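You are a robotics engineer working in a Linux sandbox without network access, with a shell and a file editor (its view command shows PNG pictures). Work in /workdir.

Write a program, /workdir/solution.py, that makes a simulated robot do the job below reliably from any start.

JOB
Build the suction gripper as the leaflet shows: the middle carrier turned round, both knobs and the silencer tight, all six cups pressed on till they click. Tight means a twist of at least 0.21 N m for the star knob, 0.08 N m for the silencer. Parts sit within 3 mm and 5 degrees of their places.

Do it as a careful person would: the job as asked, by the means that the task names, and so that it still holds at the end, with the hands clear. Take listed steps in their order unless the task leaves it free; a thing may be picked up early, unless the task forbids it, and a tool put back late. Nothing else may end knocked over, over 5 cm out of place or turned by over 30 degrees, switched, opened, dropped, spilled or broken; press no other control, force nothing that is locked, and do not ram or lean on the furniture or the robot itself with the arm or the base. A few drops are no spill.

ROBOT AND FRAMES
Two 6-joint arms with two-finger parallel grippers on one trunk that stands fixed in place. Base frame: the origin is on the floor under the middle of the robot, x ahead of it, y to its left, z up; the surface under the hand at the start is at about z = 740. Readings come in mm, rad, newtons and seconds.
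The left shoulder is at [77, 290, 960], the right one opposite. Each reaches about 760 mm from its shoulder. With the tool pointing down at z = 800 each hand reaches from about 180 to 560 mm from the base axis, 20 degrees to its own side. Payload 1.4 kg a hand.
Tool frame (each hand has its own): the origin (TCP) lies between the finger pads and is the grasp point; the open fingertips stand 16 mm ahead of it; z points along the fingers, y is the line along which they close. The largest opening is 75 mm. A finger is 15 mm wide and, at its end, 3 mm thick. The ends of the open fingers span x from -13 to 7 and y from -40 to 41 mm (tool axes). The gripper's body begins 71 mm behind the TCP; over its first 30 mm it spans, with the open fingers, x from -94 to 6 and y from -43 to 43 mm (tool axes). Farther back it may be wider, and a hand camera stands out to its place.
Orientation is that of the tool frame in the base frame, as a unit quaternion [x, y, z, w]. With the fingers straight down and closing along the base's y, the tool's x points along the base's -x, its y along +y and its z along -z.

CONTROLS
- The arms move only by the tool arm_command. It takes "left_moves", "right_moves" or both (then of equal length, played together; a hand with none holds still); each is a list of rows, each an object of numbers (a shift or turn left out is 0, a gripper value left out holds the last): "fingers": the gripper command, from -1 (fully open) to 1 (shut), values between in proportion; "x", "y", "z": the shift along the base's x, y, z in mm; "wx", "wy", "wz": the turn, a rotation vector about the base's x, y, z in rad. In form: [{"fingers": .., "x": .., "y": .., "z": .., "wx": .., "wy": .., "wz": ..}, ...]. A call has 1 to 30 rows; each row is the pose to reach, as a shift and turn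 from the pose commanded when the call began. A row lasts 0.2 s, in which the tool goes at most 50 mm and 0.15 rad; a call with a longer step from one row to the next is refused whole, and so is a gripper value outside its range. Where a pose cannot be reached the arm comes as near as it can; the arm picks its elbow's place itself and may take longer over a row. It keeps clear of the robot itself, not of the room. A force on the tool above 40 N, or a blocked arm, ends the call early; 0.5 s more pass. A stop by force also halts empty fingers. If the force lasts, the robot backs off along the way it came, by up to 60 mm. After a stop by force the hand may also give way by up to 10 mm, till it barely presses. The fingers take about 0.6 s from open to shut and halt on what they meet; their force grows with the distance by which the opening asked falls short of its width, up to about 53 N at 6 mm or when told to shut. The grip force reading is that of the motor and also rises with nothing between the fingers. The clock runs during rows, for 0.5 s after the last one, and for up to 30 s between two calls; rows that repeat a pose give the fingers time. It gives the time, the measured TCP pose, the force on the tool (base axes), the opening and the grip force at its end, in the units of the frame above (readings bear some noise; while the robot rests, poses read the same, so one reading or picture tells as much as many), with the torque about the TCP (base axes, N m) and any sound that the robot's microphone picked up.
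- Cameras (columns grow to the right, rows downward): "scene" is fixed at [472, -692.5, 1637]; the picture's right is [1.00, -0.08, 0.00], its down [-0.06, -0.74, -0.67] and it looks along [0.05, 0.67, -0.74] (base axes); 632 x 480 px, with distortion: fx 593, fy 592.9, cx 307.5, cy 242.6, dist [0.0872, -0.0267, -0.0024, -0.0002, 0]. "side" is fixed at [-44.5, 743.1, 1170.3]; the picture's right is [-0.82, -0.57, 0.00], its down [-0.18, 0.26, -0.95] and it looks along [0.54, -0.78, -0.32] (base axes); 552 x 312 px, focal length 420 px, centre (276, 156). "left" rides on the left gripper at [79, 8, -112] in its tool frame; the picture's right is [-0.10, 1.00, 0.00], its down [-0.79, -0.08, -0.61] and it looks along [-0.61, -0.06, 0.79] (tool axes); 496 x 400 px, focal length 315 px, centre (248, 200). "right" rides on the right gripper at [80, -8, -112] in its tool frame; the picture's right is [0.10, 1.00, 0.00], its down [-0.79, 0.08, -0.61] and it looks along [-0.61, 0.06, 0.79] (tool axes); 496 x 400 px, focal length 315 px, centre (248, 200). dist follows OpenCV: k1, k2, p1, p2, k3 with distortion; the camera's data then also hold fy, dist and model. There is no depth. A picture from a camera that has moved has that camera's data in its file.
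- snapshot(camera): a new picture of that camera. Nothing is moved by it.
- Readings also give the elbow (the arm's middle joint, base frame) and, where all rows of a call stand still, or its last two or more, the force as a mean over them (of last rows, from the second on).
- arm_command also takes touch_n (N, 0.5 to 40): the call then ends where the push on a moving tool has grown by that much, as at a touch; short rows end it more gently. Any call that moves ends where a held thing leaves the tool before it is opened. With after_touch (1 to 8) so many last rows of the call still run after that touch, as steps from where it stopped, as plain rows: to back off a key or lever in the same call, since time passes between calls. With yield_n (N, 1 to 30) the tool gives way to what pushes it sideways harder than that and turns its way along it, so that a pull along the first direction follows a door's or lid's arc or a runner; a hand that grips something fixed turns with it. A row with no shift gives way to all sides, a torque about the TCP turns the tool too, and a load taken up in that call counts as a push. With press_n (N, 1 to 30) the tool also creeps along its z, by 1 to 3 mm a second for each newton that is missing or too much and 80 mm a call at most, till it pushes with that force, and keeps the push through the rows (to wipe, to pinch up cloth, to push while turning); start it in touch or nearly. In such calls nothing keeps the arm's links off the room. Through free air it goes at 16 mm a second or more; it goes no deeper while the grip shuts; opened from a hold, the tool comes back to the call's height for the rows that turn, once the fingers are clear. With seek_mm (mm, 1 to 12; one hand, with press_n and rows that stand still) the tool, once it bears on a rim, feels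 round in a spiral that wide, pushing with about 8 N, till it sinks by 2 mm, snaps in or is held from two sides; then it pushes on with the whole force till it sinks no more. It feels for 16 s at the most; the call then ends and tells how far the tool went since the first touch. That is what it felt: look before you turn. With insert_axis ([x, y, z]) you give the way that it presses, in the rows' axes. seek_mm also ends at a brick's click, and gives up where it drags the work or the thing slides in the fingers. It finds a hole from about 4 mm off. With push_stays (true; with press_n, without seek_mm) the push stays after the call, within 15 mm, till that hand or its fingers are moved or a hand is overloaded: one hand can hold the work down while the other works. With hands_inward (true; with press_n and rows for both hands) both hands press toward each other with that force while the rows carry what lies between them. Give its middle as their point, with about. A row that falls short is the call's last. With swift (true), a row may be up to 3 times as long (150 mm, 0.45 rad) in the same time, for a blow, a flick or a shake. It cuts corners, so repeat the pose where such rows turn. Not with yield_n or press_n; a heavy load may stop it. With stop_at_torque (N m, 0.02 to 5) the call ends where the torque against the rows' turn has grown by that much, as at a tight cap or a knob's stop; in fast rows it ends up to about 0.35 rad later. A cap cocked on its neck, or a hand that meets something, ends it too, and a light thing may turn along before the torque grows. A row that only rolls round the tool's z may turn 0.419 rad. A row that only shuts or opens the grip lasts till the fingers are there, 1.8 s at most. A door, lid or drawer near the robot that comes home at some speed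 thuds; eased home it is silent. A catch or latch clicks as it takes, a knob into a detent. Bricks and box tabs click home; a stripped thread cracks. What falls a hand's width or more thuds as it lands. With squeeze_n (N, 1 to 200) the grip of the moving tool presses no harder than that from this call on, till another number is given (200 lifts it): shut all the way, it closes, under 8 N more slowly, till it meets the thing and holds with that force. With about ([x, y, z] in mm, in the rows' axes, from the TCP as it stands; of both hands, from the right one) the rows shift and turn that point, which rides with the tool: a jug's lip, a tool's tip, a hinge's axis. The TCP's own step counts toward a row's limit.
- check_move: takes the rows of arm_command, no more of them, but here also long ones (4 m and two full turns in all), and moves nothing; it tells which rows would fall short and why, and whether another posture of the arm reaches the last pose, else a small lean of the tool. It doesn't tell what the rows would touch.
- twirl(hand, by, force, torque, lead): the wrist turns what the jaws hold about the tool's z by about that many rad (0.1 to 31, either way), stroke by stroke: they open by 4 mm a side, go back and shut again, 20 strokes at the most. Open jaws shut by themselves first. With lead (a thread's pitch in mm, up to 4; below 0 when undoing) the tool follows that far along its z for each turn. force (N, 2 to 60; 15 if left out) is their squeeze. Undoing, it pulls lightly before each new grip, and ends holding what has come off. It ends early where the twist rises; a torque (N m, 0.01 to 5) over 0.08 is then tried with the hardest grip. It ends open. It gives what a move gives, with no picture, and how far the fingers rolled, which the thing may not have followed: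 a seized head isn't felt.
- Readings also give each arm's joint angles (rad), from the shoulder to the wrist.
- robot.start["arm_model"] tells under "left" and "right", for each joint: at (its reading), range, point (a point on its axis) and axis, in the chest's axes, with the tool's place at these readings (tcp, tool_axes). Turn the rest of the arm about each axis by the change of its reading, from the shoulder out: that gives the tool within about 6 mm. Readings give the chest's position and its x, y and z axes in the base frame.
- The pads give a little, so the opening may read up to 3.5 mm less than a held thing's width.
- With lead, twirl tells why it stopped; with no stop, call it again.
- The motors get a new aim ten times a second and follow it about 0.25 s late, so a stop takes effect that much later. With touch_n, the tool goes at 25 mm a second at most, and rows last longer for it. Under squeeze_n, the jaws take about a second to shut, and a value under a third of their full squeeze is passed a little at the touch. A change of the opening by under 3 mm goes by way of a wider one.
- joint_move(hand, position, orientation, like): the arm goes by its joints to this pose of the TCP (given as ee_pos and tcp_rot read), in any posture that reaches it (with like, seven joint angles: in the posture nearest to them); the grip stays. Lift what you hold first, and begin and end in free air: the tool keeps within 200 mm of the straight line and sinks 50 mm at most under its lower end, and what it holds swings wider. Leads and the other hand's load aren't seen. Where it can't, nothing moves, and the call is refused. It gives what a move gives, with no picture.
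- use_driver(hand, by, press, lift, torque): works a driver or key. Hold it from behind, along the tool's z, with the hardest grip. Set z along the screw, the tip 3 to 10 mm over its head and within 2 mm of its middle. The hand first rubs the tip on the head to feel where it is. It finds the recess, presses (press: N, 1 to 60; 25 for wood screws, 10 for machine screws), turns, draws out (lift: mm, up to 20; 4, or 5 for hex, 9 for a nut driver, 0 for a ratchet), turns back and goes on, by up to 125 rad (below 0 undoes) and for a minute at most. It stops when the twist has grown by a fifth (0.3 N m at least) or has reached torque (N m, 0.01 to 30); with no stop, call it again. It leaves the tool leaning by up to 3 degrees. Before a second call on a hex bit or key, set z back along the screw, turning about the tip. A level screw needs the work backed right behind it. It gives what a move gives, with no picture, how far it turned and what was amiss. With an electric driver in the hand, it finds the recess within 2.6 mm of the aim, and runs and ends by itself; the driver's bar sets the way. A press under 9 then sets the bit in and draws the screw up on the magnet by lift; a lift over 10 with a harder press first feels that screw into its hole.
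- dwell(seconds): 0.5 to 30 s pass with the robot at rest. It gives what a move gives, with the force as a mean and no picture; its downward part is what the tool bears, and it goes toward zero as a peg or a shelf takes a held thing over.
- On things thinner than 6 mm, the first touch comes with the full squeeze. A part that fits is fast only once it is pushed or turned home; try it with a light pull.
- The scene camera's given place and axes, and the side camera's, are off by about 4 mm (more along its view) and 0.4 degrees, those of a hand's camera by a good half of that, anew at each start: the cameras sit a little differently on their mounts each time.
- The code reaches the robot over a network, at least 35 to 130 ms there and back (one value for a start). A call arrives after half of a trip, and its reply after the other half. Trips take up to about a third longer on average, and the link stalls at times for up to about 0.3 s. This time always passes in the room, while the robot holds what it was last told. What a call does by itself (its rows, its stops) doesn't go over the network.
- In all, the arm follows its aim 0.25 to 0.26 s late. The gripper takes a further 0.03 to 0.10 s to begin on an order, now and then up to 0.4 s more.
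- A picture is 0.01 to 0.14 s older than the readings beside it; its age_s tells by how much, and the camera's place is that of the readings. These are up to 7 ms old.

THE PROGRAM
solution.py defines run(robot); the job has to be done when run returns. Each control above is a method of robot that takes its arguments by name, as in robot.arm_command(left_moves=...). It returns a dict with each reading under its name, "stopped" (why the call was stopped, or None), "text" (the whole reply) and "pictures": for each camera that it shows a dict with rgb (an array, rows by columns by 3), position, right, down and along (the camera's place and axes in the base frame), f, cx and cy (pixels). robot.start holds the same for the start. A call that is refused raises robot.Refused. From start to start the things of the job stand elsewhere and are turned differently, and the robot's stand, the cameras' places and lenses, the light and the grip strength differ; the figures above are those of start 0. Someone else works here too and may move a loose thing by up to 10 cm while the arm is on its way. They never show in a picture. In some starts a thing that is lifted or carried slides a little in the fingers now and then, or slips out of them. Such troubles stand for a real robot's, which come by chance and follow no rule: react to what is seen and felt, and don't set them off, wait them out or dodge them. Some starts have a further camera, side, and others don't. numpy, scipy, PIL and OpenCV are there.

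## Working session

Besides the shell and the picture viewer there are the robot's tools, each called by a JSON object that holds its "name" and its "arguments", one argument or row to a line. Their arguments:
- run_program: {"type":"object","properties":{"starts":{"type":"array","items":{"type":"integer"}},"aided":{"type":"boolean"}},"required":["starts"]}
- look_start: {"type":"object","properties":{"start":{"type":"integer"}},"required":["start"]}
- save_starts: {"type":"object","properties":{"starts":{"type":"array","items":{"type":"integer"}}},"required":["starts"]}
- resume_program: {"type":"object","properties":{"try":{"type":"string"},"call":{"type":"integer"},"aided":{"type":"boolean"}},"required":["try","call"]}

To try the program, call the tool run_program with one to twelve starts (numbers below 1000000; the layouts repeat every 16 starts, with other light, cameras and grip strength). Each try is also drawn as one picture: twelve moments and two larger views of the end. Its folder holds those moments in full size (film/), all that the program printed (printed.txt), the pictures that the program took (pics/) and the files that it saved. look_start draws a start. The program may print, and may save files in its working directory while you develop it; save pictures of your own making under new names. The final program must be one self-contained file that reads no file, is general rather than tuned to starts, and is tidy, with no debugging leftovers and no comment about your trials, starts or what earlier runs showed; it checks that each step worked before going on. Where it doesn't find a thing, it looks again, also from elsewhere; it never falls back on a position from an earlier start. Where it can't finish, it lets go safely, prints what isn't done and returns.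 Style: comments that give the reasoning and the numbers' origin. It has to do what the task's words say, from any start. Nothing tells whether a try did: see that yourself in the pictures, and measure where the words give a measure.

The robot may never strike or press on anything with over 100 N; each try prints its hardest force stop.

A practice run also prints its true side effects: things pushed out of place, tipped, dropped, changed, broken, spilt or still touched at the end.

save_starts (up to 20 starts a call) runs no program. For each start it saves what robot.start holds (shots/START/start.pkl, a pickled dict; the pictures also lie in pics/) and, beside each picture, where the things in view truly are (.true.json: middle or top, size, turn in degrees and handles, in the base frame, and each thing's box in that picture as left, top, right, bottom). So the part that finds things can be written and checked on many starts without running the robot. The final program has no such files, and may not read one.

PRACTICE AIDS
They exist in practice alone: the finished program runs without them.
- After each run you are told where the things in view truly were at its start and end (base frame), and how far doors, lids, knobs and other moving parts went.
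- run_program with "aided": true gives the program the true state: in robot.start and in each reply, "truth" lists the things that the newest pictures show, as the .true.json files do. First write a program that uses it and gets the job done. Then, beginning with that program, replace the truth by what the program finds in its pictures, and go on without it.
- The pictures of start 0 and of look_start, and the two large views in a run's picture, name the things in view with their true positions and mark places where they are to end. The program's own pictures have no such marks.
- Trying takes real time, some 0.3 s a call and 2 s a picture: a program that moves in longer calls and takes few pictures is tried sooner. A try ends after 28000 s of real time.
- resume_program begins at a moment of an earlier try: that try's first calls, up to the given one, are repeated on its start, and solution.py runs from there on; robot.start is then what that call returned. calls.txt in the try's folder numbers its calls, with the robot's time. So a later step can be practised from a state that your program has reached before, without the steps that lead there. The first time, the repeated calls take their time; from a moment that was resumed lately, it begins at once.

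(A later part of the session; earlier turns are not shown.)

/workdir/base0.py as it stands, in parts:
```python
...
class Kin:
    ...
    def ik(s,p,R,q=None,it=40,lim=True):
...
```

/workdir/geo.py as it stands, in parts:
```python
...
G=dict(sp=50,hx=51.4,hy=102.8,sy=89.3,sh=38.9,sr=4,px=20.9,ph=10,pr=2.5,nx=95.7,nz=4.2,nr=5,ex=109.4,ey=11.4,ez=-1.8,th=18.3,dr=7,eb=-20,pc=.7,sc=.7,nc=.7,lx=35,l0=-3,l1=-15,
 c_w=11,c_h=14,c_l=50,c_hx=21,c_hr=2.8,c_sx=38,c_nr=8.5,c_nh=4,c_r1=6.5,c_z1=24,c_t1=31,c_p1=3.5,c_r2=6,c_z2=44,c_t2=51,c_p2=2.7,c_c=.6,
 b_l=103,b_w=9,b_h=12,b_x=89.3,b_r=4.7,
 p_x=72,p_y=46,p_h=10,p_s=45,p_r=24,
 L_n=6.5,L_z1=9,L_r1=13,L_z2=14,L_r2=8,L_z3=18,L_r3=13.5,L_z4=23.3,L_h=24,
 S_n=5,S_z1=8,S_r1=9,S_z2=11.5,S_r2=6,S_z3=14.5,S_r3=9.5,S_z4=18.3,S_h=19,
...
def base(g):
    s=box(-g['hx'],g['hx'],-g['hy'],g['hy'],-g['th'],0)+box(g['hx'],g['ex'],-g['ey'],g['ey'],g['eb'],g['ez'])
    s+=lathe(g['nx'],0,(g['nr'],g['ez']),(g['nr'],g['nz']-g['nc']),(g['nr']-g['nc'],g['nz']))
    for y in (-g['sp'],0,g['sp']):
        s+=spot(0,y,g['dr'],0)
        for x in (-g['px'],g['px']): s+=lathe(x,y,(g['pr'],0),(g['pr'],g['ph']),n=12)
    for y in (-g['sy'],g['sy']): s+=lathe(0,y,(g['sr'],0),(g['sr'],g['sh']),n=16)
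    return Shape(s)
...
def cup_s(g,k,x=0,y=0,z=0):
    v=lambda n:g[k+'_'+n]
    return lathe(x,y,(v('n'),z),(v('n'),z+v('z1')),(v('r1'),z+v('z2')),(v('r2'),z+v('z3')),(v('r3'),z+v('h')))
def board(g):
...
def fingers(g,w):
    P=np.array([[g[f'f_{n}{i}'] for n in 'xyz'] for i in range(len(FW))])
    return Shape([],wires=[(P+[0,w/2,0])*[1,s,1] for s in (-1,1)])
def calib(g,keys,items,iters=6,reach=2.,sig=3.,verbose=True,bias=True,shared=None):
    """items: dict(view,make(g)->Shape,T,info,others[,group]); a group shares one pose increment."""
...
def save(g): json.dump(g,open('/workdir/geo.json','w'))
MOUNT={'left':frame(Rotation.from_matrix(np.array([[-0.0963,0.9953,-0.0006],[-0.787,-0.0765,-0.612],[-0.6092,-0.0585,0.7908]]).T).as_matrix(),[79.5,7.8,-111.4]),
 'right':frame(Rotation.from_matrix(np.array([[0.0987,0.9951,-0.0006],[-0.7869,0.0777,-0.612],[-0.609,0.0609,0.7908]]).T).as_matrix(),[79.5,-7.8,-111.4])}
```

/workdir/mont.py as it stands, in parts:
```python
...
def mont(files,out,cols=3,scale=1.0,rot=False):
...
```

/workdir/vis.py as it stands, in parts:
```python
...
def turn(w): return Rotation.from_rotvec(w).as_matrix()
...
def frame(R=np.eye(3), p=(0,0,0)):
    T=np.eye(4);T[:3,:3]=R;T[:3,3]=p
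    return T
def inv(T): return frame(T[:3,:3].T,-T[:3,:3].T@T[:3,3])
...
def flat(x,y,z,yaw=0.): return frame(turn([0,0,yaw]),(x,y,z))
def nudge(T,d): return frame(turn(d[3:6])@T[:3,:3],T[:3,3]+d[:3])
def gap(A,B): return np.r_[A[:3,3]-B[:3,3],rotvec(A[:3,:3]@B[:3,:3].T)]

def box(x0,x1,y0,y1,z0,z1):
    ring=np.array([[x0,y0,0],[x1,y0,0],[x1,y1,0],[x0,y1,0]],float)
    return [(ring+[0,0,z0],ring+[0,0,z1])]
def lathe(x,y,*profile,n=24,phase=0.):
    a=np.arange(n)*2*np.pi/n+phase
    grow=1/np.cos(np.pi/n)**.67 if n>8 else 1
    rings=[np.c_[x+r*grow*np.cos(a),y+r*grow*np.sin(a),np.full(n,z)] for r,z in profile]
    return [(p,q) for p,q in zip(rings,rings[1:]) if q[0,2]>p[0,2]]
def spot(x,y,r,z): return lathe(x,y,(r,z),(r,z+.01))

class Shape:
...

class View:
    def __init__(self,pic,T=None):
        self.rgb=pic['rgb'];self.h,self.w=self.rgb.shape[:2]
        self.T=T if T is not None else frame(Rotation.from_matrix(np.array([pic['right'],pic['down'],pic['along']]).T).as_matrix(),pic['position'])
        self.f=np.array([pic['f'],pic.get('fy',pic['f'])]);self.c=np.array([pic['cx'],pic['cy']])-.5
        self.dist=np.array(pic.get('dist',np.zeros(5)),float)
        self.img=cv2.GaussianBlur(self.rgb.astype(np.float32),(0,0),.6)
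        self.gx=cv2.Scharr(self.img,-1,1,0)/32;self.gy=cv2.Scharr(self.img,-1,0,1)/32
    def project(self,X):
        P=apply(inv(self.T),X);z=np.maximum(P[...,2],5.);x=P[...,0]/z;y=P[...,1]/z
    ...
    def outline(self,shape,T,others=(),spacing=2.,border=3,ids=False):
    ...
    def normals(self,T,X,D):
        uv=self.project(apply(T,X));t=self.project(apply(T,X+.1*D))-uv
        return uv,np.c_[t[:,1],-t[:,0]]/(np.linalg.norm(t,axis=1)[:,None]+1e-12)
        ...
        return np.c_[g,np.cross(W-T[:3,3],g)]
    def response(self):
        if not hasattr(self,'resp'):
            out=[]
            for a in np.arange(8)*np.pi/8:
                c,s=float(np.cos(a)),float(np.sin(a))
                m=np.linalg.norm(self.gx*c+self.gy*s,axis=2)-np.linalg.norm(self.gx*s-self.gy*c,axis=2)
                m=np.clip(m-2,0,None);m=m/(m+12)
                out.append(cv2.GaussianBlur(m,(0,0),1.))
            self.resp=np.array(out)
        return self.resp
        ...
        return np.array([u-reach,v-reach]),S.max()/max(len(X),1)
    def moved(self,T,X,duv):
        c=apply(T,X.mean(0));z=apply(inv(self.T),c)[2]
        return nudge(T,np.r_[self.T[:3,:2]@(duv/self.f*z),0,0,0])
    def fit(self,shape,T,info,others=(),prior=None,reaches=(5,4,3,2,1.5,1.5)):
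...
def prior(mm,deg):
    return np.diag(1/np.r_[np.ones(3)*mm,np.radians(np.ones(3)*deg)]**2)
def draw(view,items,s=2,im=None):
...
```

View /workdir/v/a.png

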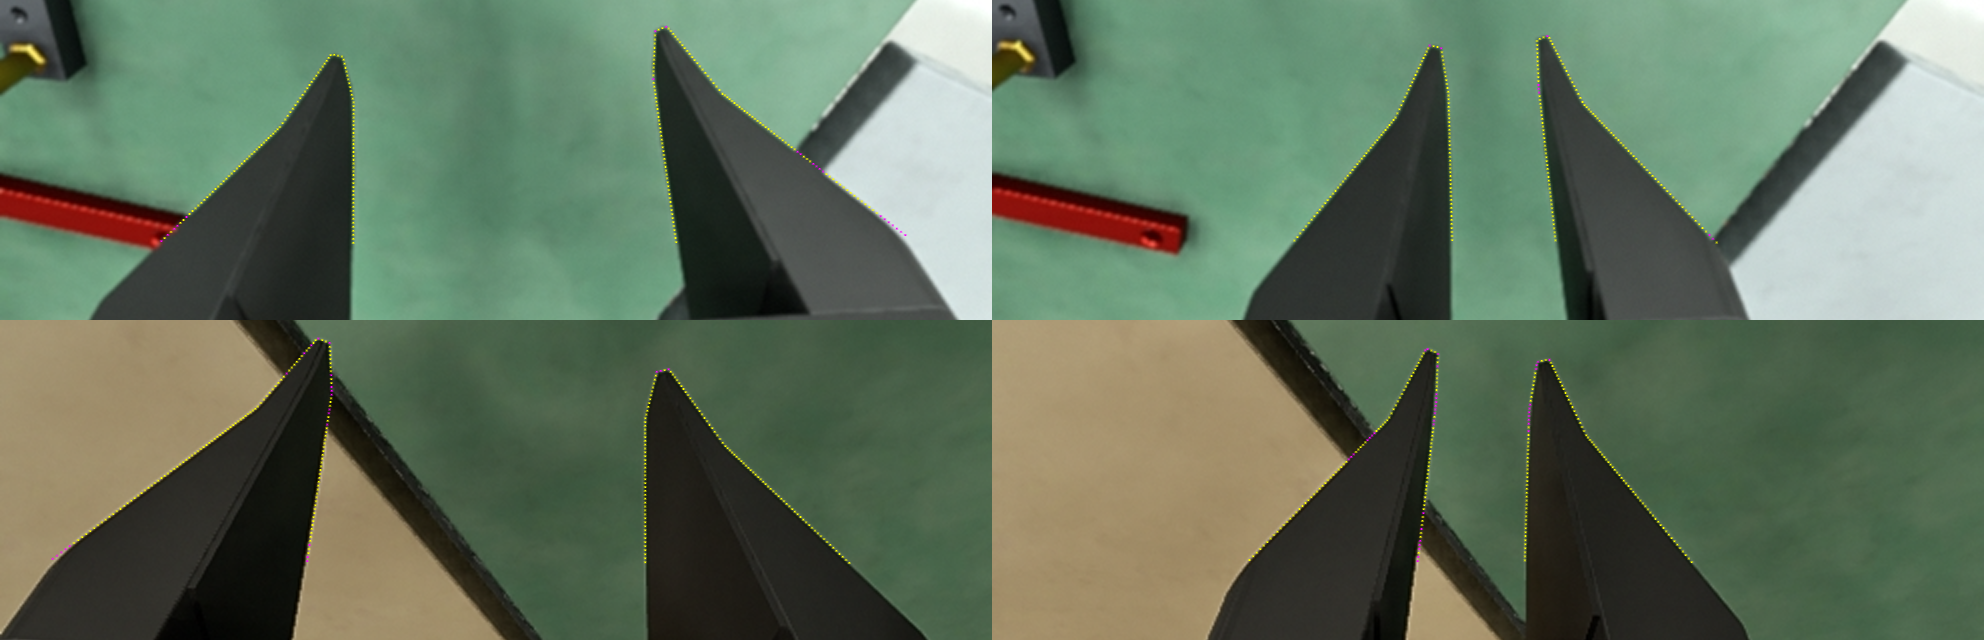

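```bash
cd /workdir; python3 - <<'EOF'
s=open('vis.py').read()
a=s.index("    def response(self):");b=s.index("    def moved(")
s=s[:a]+'''    def response(self,slack):
        if slack not in self.maps:
            out=[]
            for a in np.arange(8)*np.pi/8:
                c,s=float(np.cos(a)),float(np.sin(a))
                m=np.linalg.norm(self.gx*c+self.gy*s,axis=2)-np.linalg.norm(self.gx*s-self.gy*c,axis=2)
                m=np.clip(m-2,0,None);m=m/(m+12)
                if slack: m=cv2.dilate(m,cv2.getStructuringElement(cv2.MORPH_ELLIPSE,(2*slack+1,)*2))
                out.append(cv2.GaussianBlur(m,(0,0),1.+slack/3))
            self.maps[slack]=np.pad(np.array(out),((0,0),(PAD,PAD),(PAD,PAD)))
        return self.maps[slack]
    def shift(self,T,X,D,reach,slack=0):
        uv,n=self.normals(T,X,D);R=self.response(slack);step=1+(slack>1);size=2*reach+1
        k=np.round(np.arctan2(n[:,1],n[:,0])*8/np.pi).astype(int)%8;S=0
        for (u,v),o in zip(np.round(uv).astype(int)+PAD-reach,k):
            S=S+R[o,v:v+size:step,u:u+size:step]
        v,u=np.unravel_index(S.argmax(),S.shape)
        return np.array([u,v])*step-reach,S.max()/len(X)
    def search(self,shape,guesses,reach,info,others=(),slack=3,keep=4,prior=None):
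        found=[]
        for T in guesses:
            X,D=self.outline(shape,T,others,spacing=5)
            if len(X)<8: continue
            d,s=self.shift(T,X,D,reach,slack);found.append((s,self.moved(T,X,d)))
        found.sort(key=lambda f:-f[0])
        fits=[self.fit(shape,T,info,others,prior,reaches=(2*slack+2,slack+3,slack+2,3,2,2,1.5,1.5)) for _,T in found[:keep]]
        return max(fits,key=lambda f:f[2]*f[3]**.5,default=(guesses[0],np.zeros((6,6)),0.,0))
'''+s[b:]
s=s.replace("class View:","PAD=100\nclass View:").replace("        self.img=cv2","        self.maps={}\n        self.img=cv2")
open('vis.py','w').write(s)
EOF
cat >> geo.py <<'EOF'
def gripper(w):
    s=box(-94,8,-70,70,-100,-60)
    for sg in (-1,1):
        r=[np.array([[a,sg*(w/2+i),z],[a,sg*(w/2+t),z],[b,sg*(w/2+t),z],[b,sg*(w/2+i),z]]) for z,a,b,i,t in ((15.6,5.5,-6,0,2.7),(-12.5,5.7,-31,0,7.7),(-62,6,-76,1.5,28.5))]
        s+=[(r[1],r[0]),(r[2],r[1])]
    return Shape([],s)
def mount_of(S,h):
    v=View(S['pic'],MOUNT[h]);v.h=265;F=fingers(G,S['o'][h+'_gripper_width'])
    T,H,g,n=v.search(F,[frame(p=MOUNT[h][:3,2]*d) for d in (-5,-2.5,0,2.5,5)],18,prior(3,.15),slack=1,prior=np.eye(4))
    return inv(T)@MOUNT[h],T,g
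EOF
cat > t4.py <<'EOF'
from geo import *
import pickle,mont,time
np.set_printoptions(precision=3,suppress=True,linewidth=200)
B=base(G);rng=np.random.default_rng(0);out=[]
for st in (0,1,2):
  LOG=[l for l in pickle.load(open(f'runs/004_start{st}/log.pkl','rb')) if l['kind']=='snap']
  v=View(LOG[0]['pic']);best=None
  r=v.search(B,[flat(500,20,800,a) for a in np.arange(-.4,.41,.04)],40,prior([50,50,3],[.5,.5,10]),slack=1)
  T0=r[0];print('scene',gap(T0,np.eye(4)),r[2:])
  for h in ('left','right'):
    S=[l for l in LOG if l['cam']==h];M,Tm,g=mount_of(S[0],h);print(h,gap(Tm,np.eye(4)),g)
    prev=T0;res=[]
    for l in S[7:]:
        v=View(l['pic']);tool=v.T@inv(MOUNT[h]);v.T=tool@M;oth=[(gripper(75),tool,1.)]
        t=time.time()
        gs=[nudge(prev,rng.normal(size=6)*[5,5,8,.02,.02,.02]*(2.5 if prev is T0 else 1)) for i in range(100 if prev is T0 else 20)]
        T,H,g,n=v.search(B,gs,70 if prev is T0 else 50,prior(30,10),oth)
        if g<.6:
            gs=[nudge(prev,rng.normal(size=6)*[10,10,12,.04,.04,.04]) for i in range(100)]
            T,H,g,n=v.search(B,gs,80,prior(30,10),oth,keep=8)
        if g>.6: prev=T
        res.append(f'{g:.2f}')
        out.append(dict(st=st,h=h,l=l,M=M,T=T,g=g,n=n,tool=tool,T0=T0))
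    print(' '.join(res),gap(prev,T0))
pickle.dump(out,open('bfit.pkl','wb'))
EOF
time python3 t4.py
```

```text
scene [503.141  29.023 804.931   0.014  -0.003  -0.001] (np.float64(0.8025974025974026), 309)
left [-3.054  0.522  3.208 -0.002 -0.001  0.   ] 0.9098039215686274
0.78 0.71 0.58 0.75 0.60 0.71 0.73 0.74 0.64 0.73 0.78 0.74 0.69 0.71 0.80 0.69 0.74 0.67 0.82 0.55 0.67 0.71 0.76 0.75 0.80 0.75 0.71 0.65 0.68 0.72 0.75 0.76 0.73 0.75 0.73 0.74 0.76 0.74 0.75 0.74 0.75 0.75 [  2.258 -17.527  11.309  -0.091  -0.079   0.005]
right [ 4.499 -0.877 -4.433  0.    -0.003 -0.   ] 0.924187725631769
0.81 0.75 0.80 0.70 0.60 0.67 0.75 0.76 0.63 0.71 0.69 0.63 0.68 0.70 0.74 0.66 0.80 0.77 0.81 0.70 0.72 0.75 0.74 0.80 0.78 0.66 0.70 0.78 0.71 0.61 0.76 0.73 0.76 0.72 0.70 0.73 0.73 0.68 0.68 0.71 0.73 0.71 [ -5.927 -10.347  -8.553  -0.043   0.058   0.007]
scene [502.255  18.235 801.263  -0.02    0.005  -0.006] (np.float64(0.8229166666666666), 395)
left [ 0.262 -0.445  1.972 -0.    -0.     0.   ] 0.9283018867924528
0.78 0.72 0.73 0.73 0.79 0.76 0.73 0.80 0.76 0.74 0.73 0.80 0.76 0.74 0.74 0.75 0.70 0.75 0.76 0.81 0.79 0.73 0.74 0.72 0.76 0.82 0.77 0.72 0.81 0.78 0.73 0.75 0.76 0.74 0.73 0.75 0.74 0.76 0.75 0.74 0.75 0.74 [-4.613 18.497 -2.84   0.051  0.039 -0.006]
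right [-0.735  1.561 -0.139  0.    -0.003  0.001] 0.9494163424124513
0.71 0.79 0.87 0.71 0.75 0.77 0.66 0.67 0.72 0.72 0.63 0.71 0.76 0.74 0.73 0.79 0.67 0.71 0.72 0.72 0.58 0.71 0.65 0.70 0.72 0.77 0.69 0.68 0.79 0.61 0.73 0.74 0.74 0.74 0.72 0.73 0.74 0.74 0.74 0.74 0.74 0.73 [ 1.404 21.308 12.934  0.041 -0.062  0.015]
scene [508.774  34.565 804.969  -0.017  -0.005   0.   ] (np.float64(0.7889908256880734), 344)
left [-3.103 -0.845 -2.08  -0.002 -0.004  0.001] 0.9669421487603306
0.70 0.65 0.74 0.72 0.79 0.71 0.76 0.76 0.82 0.75 0.74 0.72 0.69 0.57 0.65 0.66 0.77 0.77 0.66 0.72 0.71 0.81 0.81 0.73 0.76 0.74 0.74 0.76 0.85 0.62 0.74 0.78 0.77 0.77 0.74 0.76 0.77 0.77 0.76 0.77 0.77 0.77 [-5.884 -9.135 -0.574  0.03  -0.029  0.006]
right [ 1.91  -0.572 -2.095 -0.001 -0.     0.002] 0.9440298507462687
0.70 0.80 0.57 0.79 0.80 0.80 0.76 0.62 0.73 0.72 0.77 0.75 0.74 0.63 0.70 0.72 0.79 0.81 0.69 0.70 0.75 0.80 0.77 0.88 0.72 0.79 0.73 0.72 0.70 0.70 0.73 0.68 0.70 0.65 0.64 0.68 0.69 0.72 0.67 0.69 0.74 0.68 [-15.714  -5.803  -3.175   0.021   0.017   0.076]
real	2m26.875s
user	2m26.368s
sys	0m0.552s
```

```bash
cd /workdir; cat > t5.py <<'EOF'
from geo import *
import pickle,mont,time
np.set_printoptions(precision=3,suppress=True,linewidth=200)
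out=pickle.load(open('bfit.pkl','rb'))
items=[]
GR=gripper(75)
for k,o in enumerate(out):
    if o['g']<.6 or k%42>=30 or k%2: continue
    v=View(o['l']['pic'],o['tool']@o['M'])
    items.append(dict(view=v,make=base,T=o['T'],info=prior(30,10),others=[(GR,o['tool'],1.)]))
keys='hx hy sy sh sr px ph pr nx nz nr ex ey ez th dr eb nc'.split()
calib(G,keys,items,9,reach=1.5,sig=2);calib(G,keys,items,4,reach=1.2,sig=2);save(G)
B=base(G)
mont.mont([draw(it['view'],[(B,it['T'],it['others'])])[:520] for it in (items[3],items[20],items[41],items[77])],'v/a.png',2)
EOF
time python3 t5.py
```

```text
Traceback (most recent call last):
  File "/workdir/t5.py", line 12, in <module>
    calib(G,keys,items,9,reach=1.5,sig=2);calib(G,keys,items,4,reach=1.2,sig=2);save(G)
    ~~~~~^^^^^^^^^^^^^^^^^^^^^^^^^^^^^^^^
  File "/workdir/geo.py", line 50, in calib
    S=mk(g);cache[id(mk)]=(S,[(mk({**g,k:g[k]+.01}).V-S.V)/.01 for k in keys])
                               ~~~~~~~~~~~~~~~~~~~~~~^~~~
ValueError: operands could not be broadcast together with shapes (464,3) (416,3) 

real	0m6.993s
user	0m6.172s
sys	0m0.932s
```

View /workdir/v/a.png

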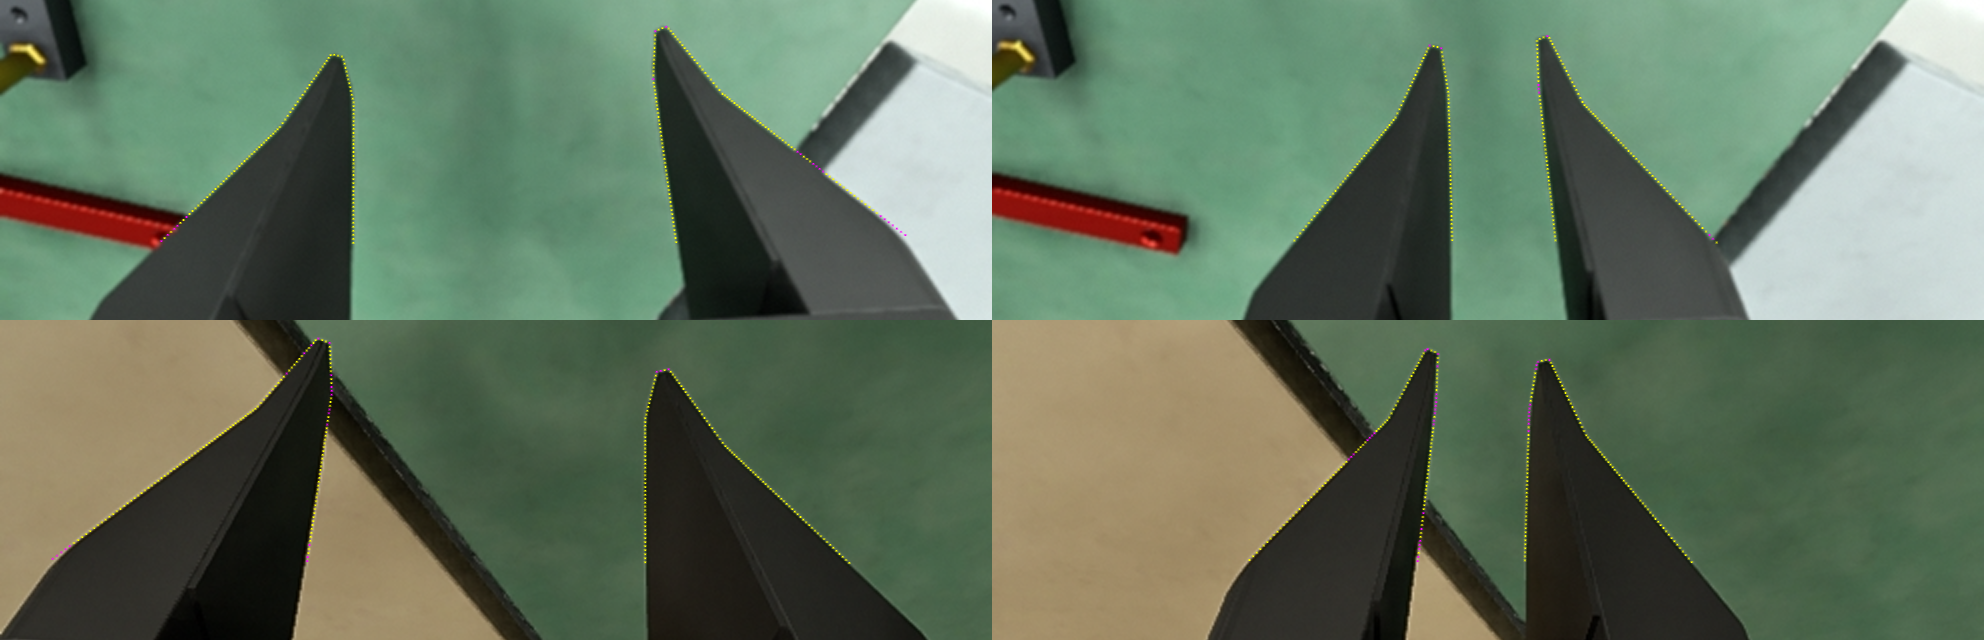

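```bash
cd /workdir; sed -i "s/(g\['nr'\],g\['nz'\]-g\['nc'\]),(g\['nr'\]-g\['nc'\],g\['nz'\]))/(g['nr'],g['nz']))/" geo.py; sed -i "s/ eb nc'/ eb'/; s/^keys=/G.update(sr=3.2,nz=5,ez=-3.5,nx=97,ey=12);keys=/; s/items,9,reach=1.5/items,12,reach=2/" t5.py; time python3 t5.py
```

```text
mad 0.236 bias 0.136 hx=51.24(0.01) hy=103.55(0.02) sy=89.04(0.02) sh=39.70(0.03) sr=3.43(0.01) px=20.79(0.01) ph=10.05(0.02) pr=2.36(0.01) nx=97.02(0.05) nz=6.81(0.05) nr=4.77(0.02) ex=110.35(0.04) ey=11.91(0.01) ez=-1.03(0.04) th=18.15(0.02) dr=6.90(0.01) eb=-22.86(0.07)
mad 0.219 bias 0.097 hx=51.23(0.01) hy=103.55(0.02) sy=89.04(0.02) sh=39.68(0.04) sr=3.45(0.01) px=20.80(0.01) ph=10.06(0.02) pr=2.38(0.01) nx=97.04(0.05) nz=6.83(0.06) nr=4.78(0.03) ex=110.39(0.05) ey=11.91(0.02) ez=-0.95(0.04) th=18.26(0.02) dr=6.94(0.01) eb=-22.87(0.07)
real	0m17.864s
user	0m17.250s
sys	0m0.968s
```

View /workdir/v/a.png

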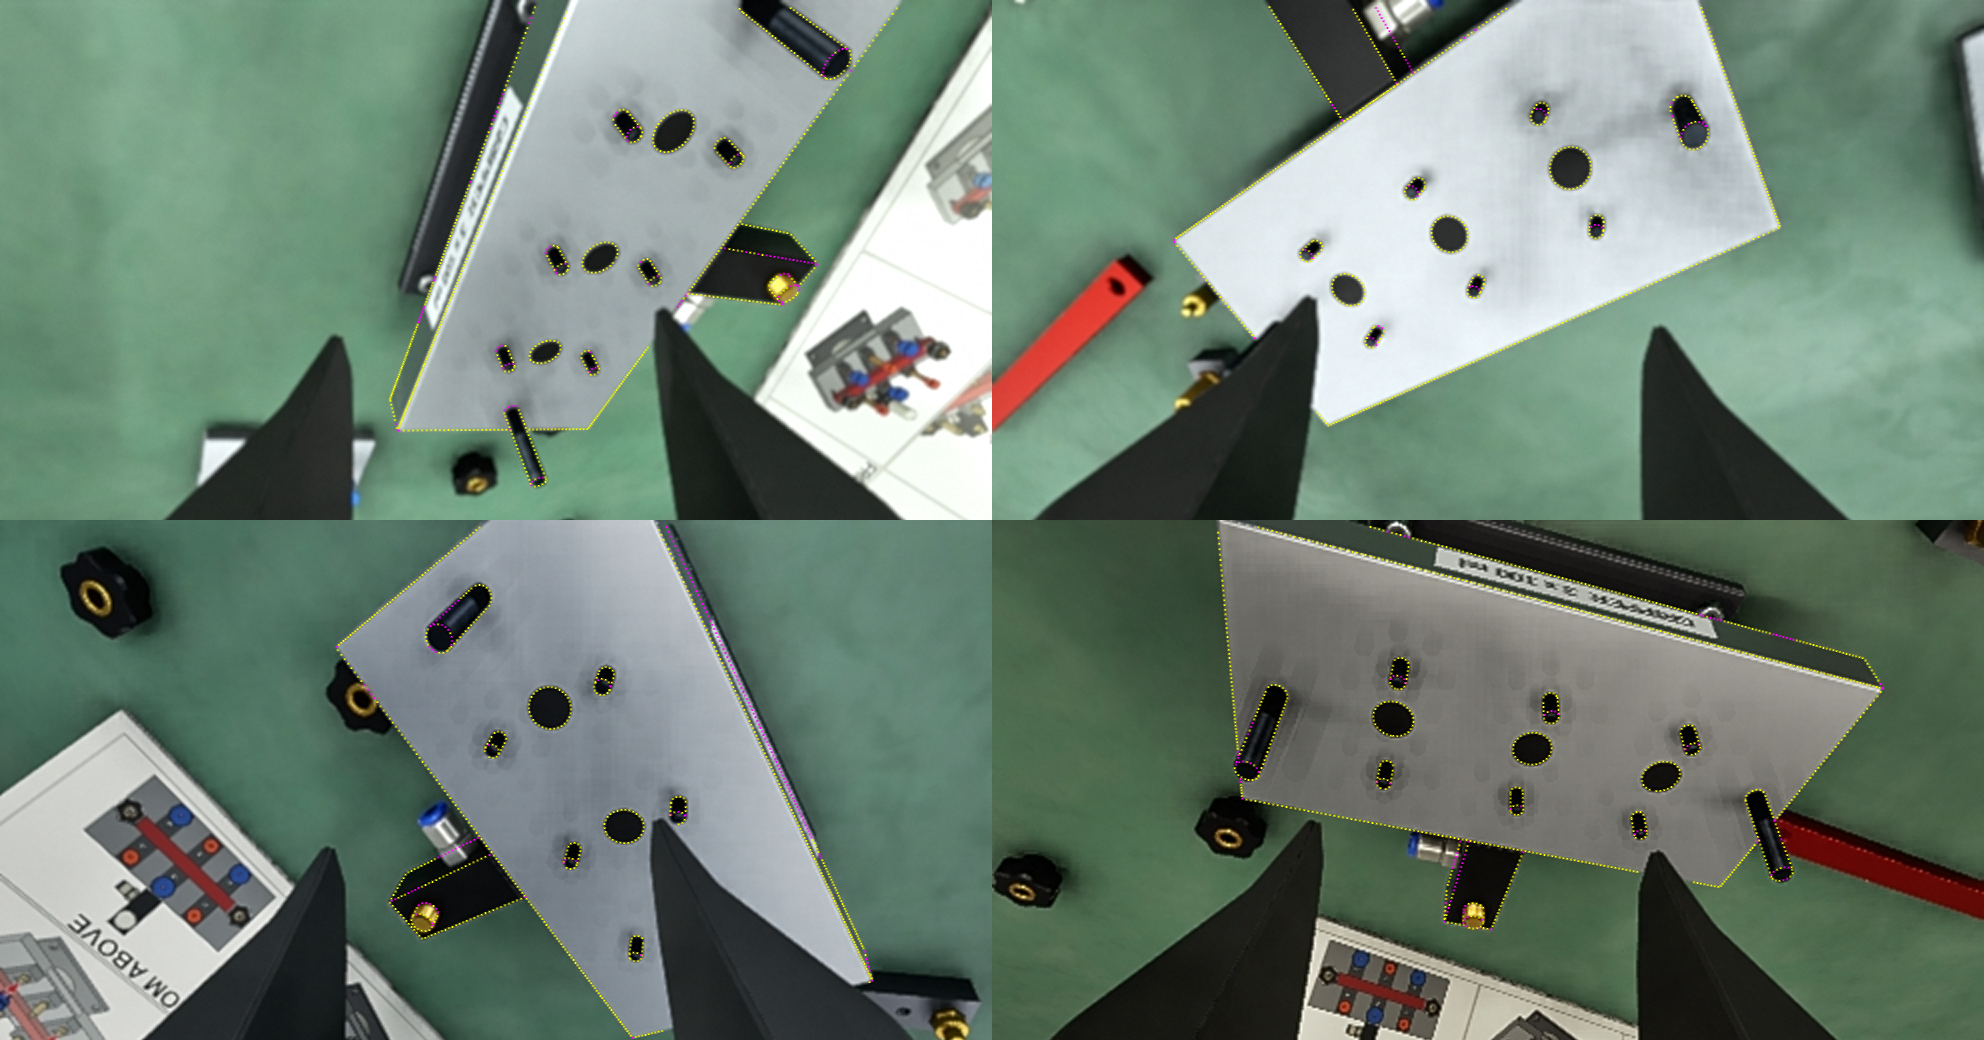

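```bash
cd /workdir; cat >> geo.py <<'EOF'
def knob_s(g,x=0,y=0,z=0):
    s=lathe(x,y,(g['k_hr'],z),(g['k_hr'],z+g['k_z']))+lathe(x,y,(g['k_i'],z+g['k_z']),(g['k_i'],z+g['k_h']))
    return s+spot(x,y,g['k_b'],z+g['k_h'])+spot(x,y,g['k_o'],z+g['k_h']+.01)
def silencer(g): return Shape(lathe(0,0,(g['s_b'],0),(g['s_b'],g['s_z']))+lathe(0,0,(g['s_r'],g['s_z']),(g['s_r'],g['s_h'])))
EOF
cat > t6.py <<'EOF'
from geo import *
import pickle,mont,time
np.set_printoptions(precision=3,suppress=True,linewidth=200)
rng=np.random.default_rng(0)
LOG=[l for l in pickle.load(open('runs/003_start0/log.pkl','rb')) if l['kind']=='snap' and l['cam']!='scene']
Ms={o['h']:o['M'] for o in pickle.load(open('bfit.pkl','rb')) if o['st']==0}
GR=gripper(75);items=[]
mk={'cup carrier':carrier,'clamp bar':bar,'peg board':board}
for k,l in enumerate(LOG[13:]):
    h=l['cam'];v=View(l['pic']);tool=v.T@inv(MOUNT[h]);v.T=tool@Ms[h];oth=[(GR,tool,1.)]
    for t in l['truth']:
        if t['name'] not in mk: continue
        S=mk[t['name']](G);T0=flat(*t['centre'][:2],740,np.radians(t['yaw']))
        piv=v.T[:3,3]+[0,0,-100];w=np.array([-.08,-.085,.03]) if h=='left' else np.array([-.04,.06,0])
        T0=frame(p=piv)@frame(turn(w))@frame(p=-piv)@T0
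        X,D=v.outline(S,T0,oth)
        if len(X)<120: continue
        gs=[nudge(T0,rng.normal(size=6)*[4,4,8,.03,.03,.03]) for i in range(100)]
        T,H,g,n=v.search(S,gs,45,prior(20,5),oth,keep=8)
        print(k,t['name'],round(g,2),n,gap(T,T0))
        items.append(dict(view=v,make=mk[t['name']],T=T,info=prior(30,10),others=oth,k=k,g=g,n=n))
pickle.dump([{**it,'view':(LOG[13+it['k']]['pic'],it['view'].T)} for it in items],open('pfit.pkl','wb'))
ims={}
for it in items: ims[it['k']]=draw(it['view'],[(it['make'](G),it['T'],it['others'])],im=ims.get(it['k']))
mont.mont([i[:520] for i in ims.values()],'v/a.png',3,.66)
EOF
time python3 t6.py
```

```text
0 cup carrier 0.68 205 [-1.891 -4.905 -8.672  0.036 -0.02  -0.018]
0 cup carrier 0.79 261 [-1.072 -4.423 -5.994  0.016 -0.026 -0.019]
0 cup carrier 0.78 293 [ 0.664 -3.908 -3.382  0.037 -0.026 -0.013]
0 clamp bar 0.79 194 [ 10.202  -5.662 -13.118   0.165  -0.136   0.075]
1 cup carrier 0.67 193 [ -8.294  11.578 -12.389   0.083   0.041  -0.073]
1 cup carrier 0.7 303 [ -0.793   6.306 -15.896   0.065  -0.043  -0.003]
1 cup carrier 0.78 360 [-0.183  6.83  -7.568  0.062 -0.068 -0.002]
1 clamp bar 1.0 227 [ 13.409   8.307 -22.487   0.092  -0.136  -0.007]
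2 cup carrier 0.72 385 [ 0.805 17.12   8.603  0.096 -0.056 -0.009]
2 clamp bar 0.96 354 [ 6.546 22.262  0.871  0.068 -0.104 -0.037]
3 cup carrier 0.57 366 [ 6.568 -0.343 13.484  0.084 -0.028 -0.023]
3 clamp bar 0.96 447 [15.442 12.948  7.418  0.047 -0.096 -0.057]
4 cup carrier 0.74 205 [ -6.388  14.916 -13.182   0.084  -0.071   0.031]
4 cup carrier 0.76 244 [ -0.924   9.103 -16.64    0.055  -0.045   0.001]
4 cup carrier 0.77 315 [  1.341   8.884 -10.646  -0.003  -0.086  -0.006]
4 clamp bar 0.97 232 [ 17.598  13.743 -27.188   0.088  -0.147  -0.016]
5 clamp bar 0.9 564 [ 8.615  3.794 -6.054  0.047 -0.103 -0.041]
6 cup carrier 0.69 345 [ 0.196 -0.493  0.387  0.075  0.015 -0.051]
6 cup carrier 0.61 164 [ 13.306 -11.689 -16.85    0.029  -0.036   0.104]
6 clamp bar 0.97 500 [14.389 -6.686 -3.429  0.062 -0.083 -0.021]
7 cup carrier 0.77 181 [ -2.451  13.876 -12.987   0.05   -0.063   0.011]
7 cup carrier 0.78 177 [  0.716  10.677 -14.429  -0.037  -0.023  -0.006]
7 cup carrier 0.82 251 [ 3.601 13.414 -7.726  0.076 -0.119 -0.003]
7 clamp bar 0.94 227 [ 17.543  16.687 -27.005   0.08   -0.178  -0.017]
8 peg board 0.86 768 [1.632 0.521 3.319 0.021 0.006 0.011]
9 peg board 0.64 959 [-0.35  -2.426 -0.577  0.015  0.003  0.006]
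10 peg board 0.51 844 [-1.057 -4.652 -3.867  0.015 -0.004 -0.004]
11 peg board 0.68 392 [ 0.21  -2.034 -0.017  0.019 -0.009  0.003]
13 peg board 0.87 225 [-0.339 -2.805 -3.024  0.019 -0.007 -0.   ]
17 peg board 0.75 652 [-1.845  8.162  6.655  0.045  0.013  0.007]
real	0m24.634s
user	0m24.721s
sys	0m0.308s
```

View /workdir/v/a.png

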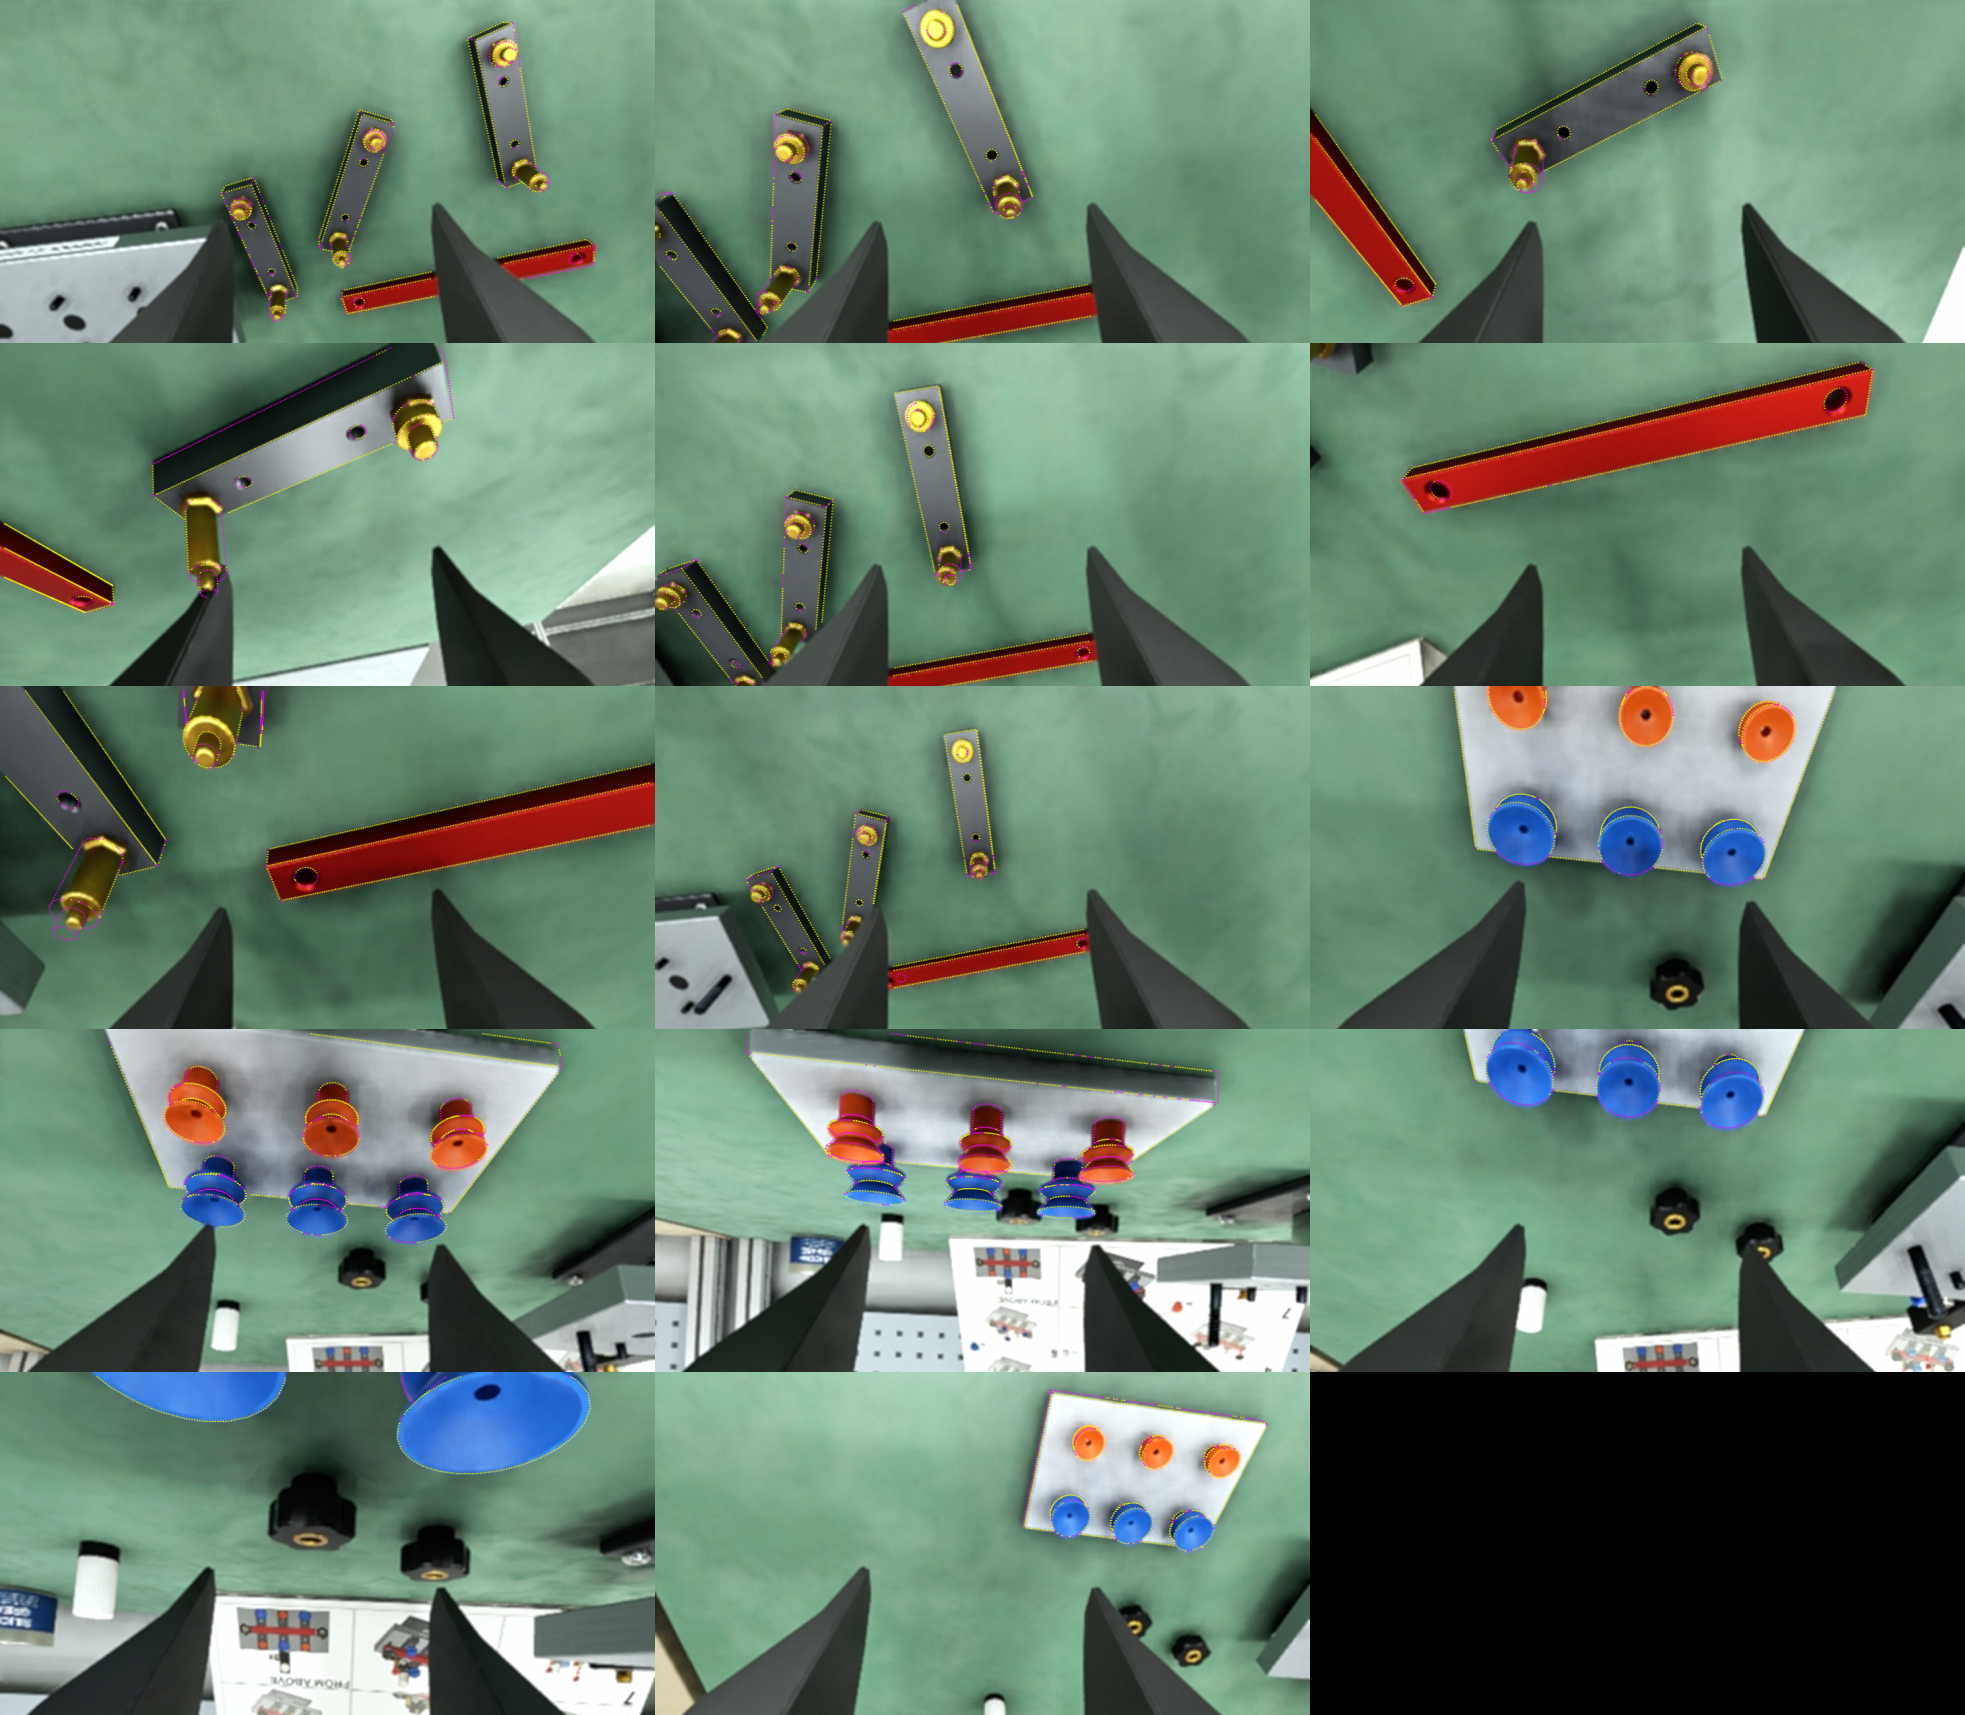

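```bash
cd /workdir; python3 - <<'EOF'
s=open('geo.py').read()
s=s.replace("(v('r3'),z+v('h')))","(v('r3'),z+v('z4')),(v('r3'),z+v('h')))")
open('geo.py','w').write(s)
EOF
cat > t7.py <<'EOF'
from geo import *
import pickle,mont,time
items=pickle.load(open('pfit.pkl','rb'))
for it in items: it['view']=View(*it['view'])
A=[it for it in items if it['make'] is carrier]
keys='c_h c_hx c_hr c_sx c_r1 c_z1 c_t1 c_p1 c_r2 c_z2 c_t2 c_p2'.split()
G.update(c_h=15.5,c_r2=5.7,c_p2=2.5)
calib(G,keys,A,18,reach=2,sig=1);calib(G,keys+['c_w'],A,6,reach=1.3,sig=1)
Bb=[it for it in items if it['make'] is bar]
calib(G,'b_w b_h b_x b_r'.split(),Bb,9,reach=1.5,sig=1)
C=[it for it in items if it['make'] is board]
calib(G,'p_x p_y p_h p_r'.split()+[k+'_'+n for k in 'LS' for n in 'n z1 r1 z2 r2 z3 r3'.split()],C,18,reach=1.5,sig=.5)
save(G)
ims=[draw(it['view'],[(it['make'](G),it['T'],it['others'])],3)[:620,a:a+900] for it,a in ([(i,200) for i in A if i['k']==3]+[(i,0) for i in A if i['k']==6][:1]+[(i,300) for i in C if i['k'] in(9,10)])]
mont.mont(ims,'v/a.png',2,1)
EOF
python3 t7.py
cat > t8.py <<'EOF'
from geo import *
from base0 import Kin
import pickle
np.set_printoptions(precision=2,suppress=True,linewidth=200)
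out=pickle.load(open('bfit.pkl','rb'));B=base(G);GR=gripper(75);data=[]
for st in (0,1,2):
  start=pickle.load(open(f'shots/{st}/start.pkl','rb'))
  LOG=pickle.load(open(f'runs/004_start{st}/log.pkl','rb'))
  for h in ('left','right'):
    K=Kin(start,h);moves=[l for l in LOG if l['kind']=='move' and l['hand']==h]
    for o in out:
        if o['st']!=st or o['h']!=h: continue
        v=View(o['l']['pic'],o['tool']@o['M']);T,H,g,n=v.fit(B,o['T'],prior(30,10),[(GR,o['tool'],1.)])
        q,e=K.ik(o['tool'][:3,3],o['tool'][:3,:3],o['l']['qc'])
        i=[m['o']['clock'] for m in moves].index(o['l']['o']['clock'])
        data.append(dict(st=st,h=h,q=q,qc=o['l']['qc'],qp=moves[i-1]['qm'],C=inv(T)@v.T,H=H,T=T,g=g,n=n,M=o['M'],T0=o['T0'],tool=o['tool']))
pickle.dump(data,open('kdata.pkl','wb'))
EOF
python3 t8.py
```

```text
mad 0.16 bias -0.165 c_h=15.90(0.07) c_hx=20.92(0.05) c_hr=2.86(0.03) c_sx=39.04(0.03) c_r1=6.56(0.02) c_z1=25.78(0.12) c_t1=33.13(0.15) c_p1=3.61(0.03) c_r2=5.24(0.02) c_z2=43.64(0.14) c_t2=50.88(0.16) c_p2=2.06(0.03)
mad 0.146 bias -0.169 c_h=15.83(0.08) c_hx=20.96(0.05) c_hr=2.89(0.04) c_sx=39.08(0.04) c_r1=6.57(0.03) c_z1=25.63(0.13) c_t1=33.03(0.17) c_p1=3.62(0.04) c_r2=5.27(0.02) c_z2=43.49(0.15) c_t2=50.63(0.17) c_p2=1.99(0.04) c_w=11.04(0.02)
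mad 0.056 bias -0.495 b_w=8.97(0.04) b_h=11.43(0.22) b_x=89.07(0.13) b_r=4.52(0.10)
mad 0.298 bias -0.135 p_x=71.44(0.03) p_y=46.48(0.04) p_h=9.72(0.05) p_r=24.02(0.02) L_n=6.76(0.07) L_z1=10.00(0.09) L_r1=13.36(0.02) L_z2=12.97(0.05) L_r2=9.35(0.09) L_z3=17.55(0.07) L_r3=13.50(0.01) S_n=5.73(0.04) S_z1=8.45(0.06) S_r1=9.33(0.03) S_z2=11.48(0.04) S_r2=7.59(0.10) S_z3=15.59(0.07) S_r3=9.30(0.02)
```

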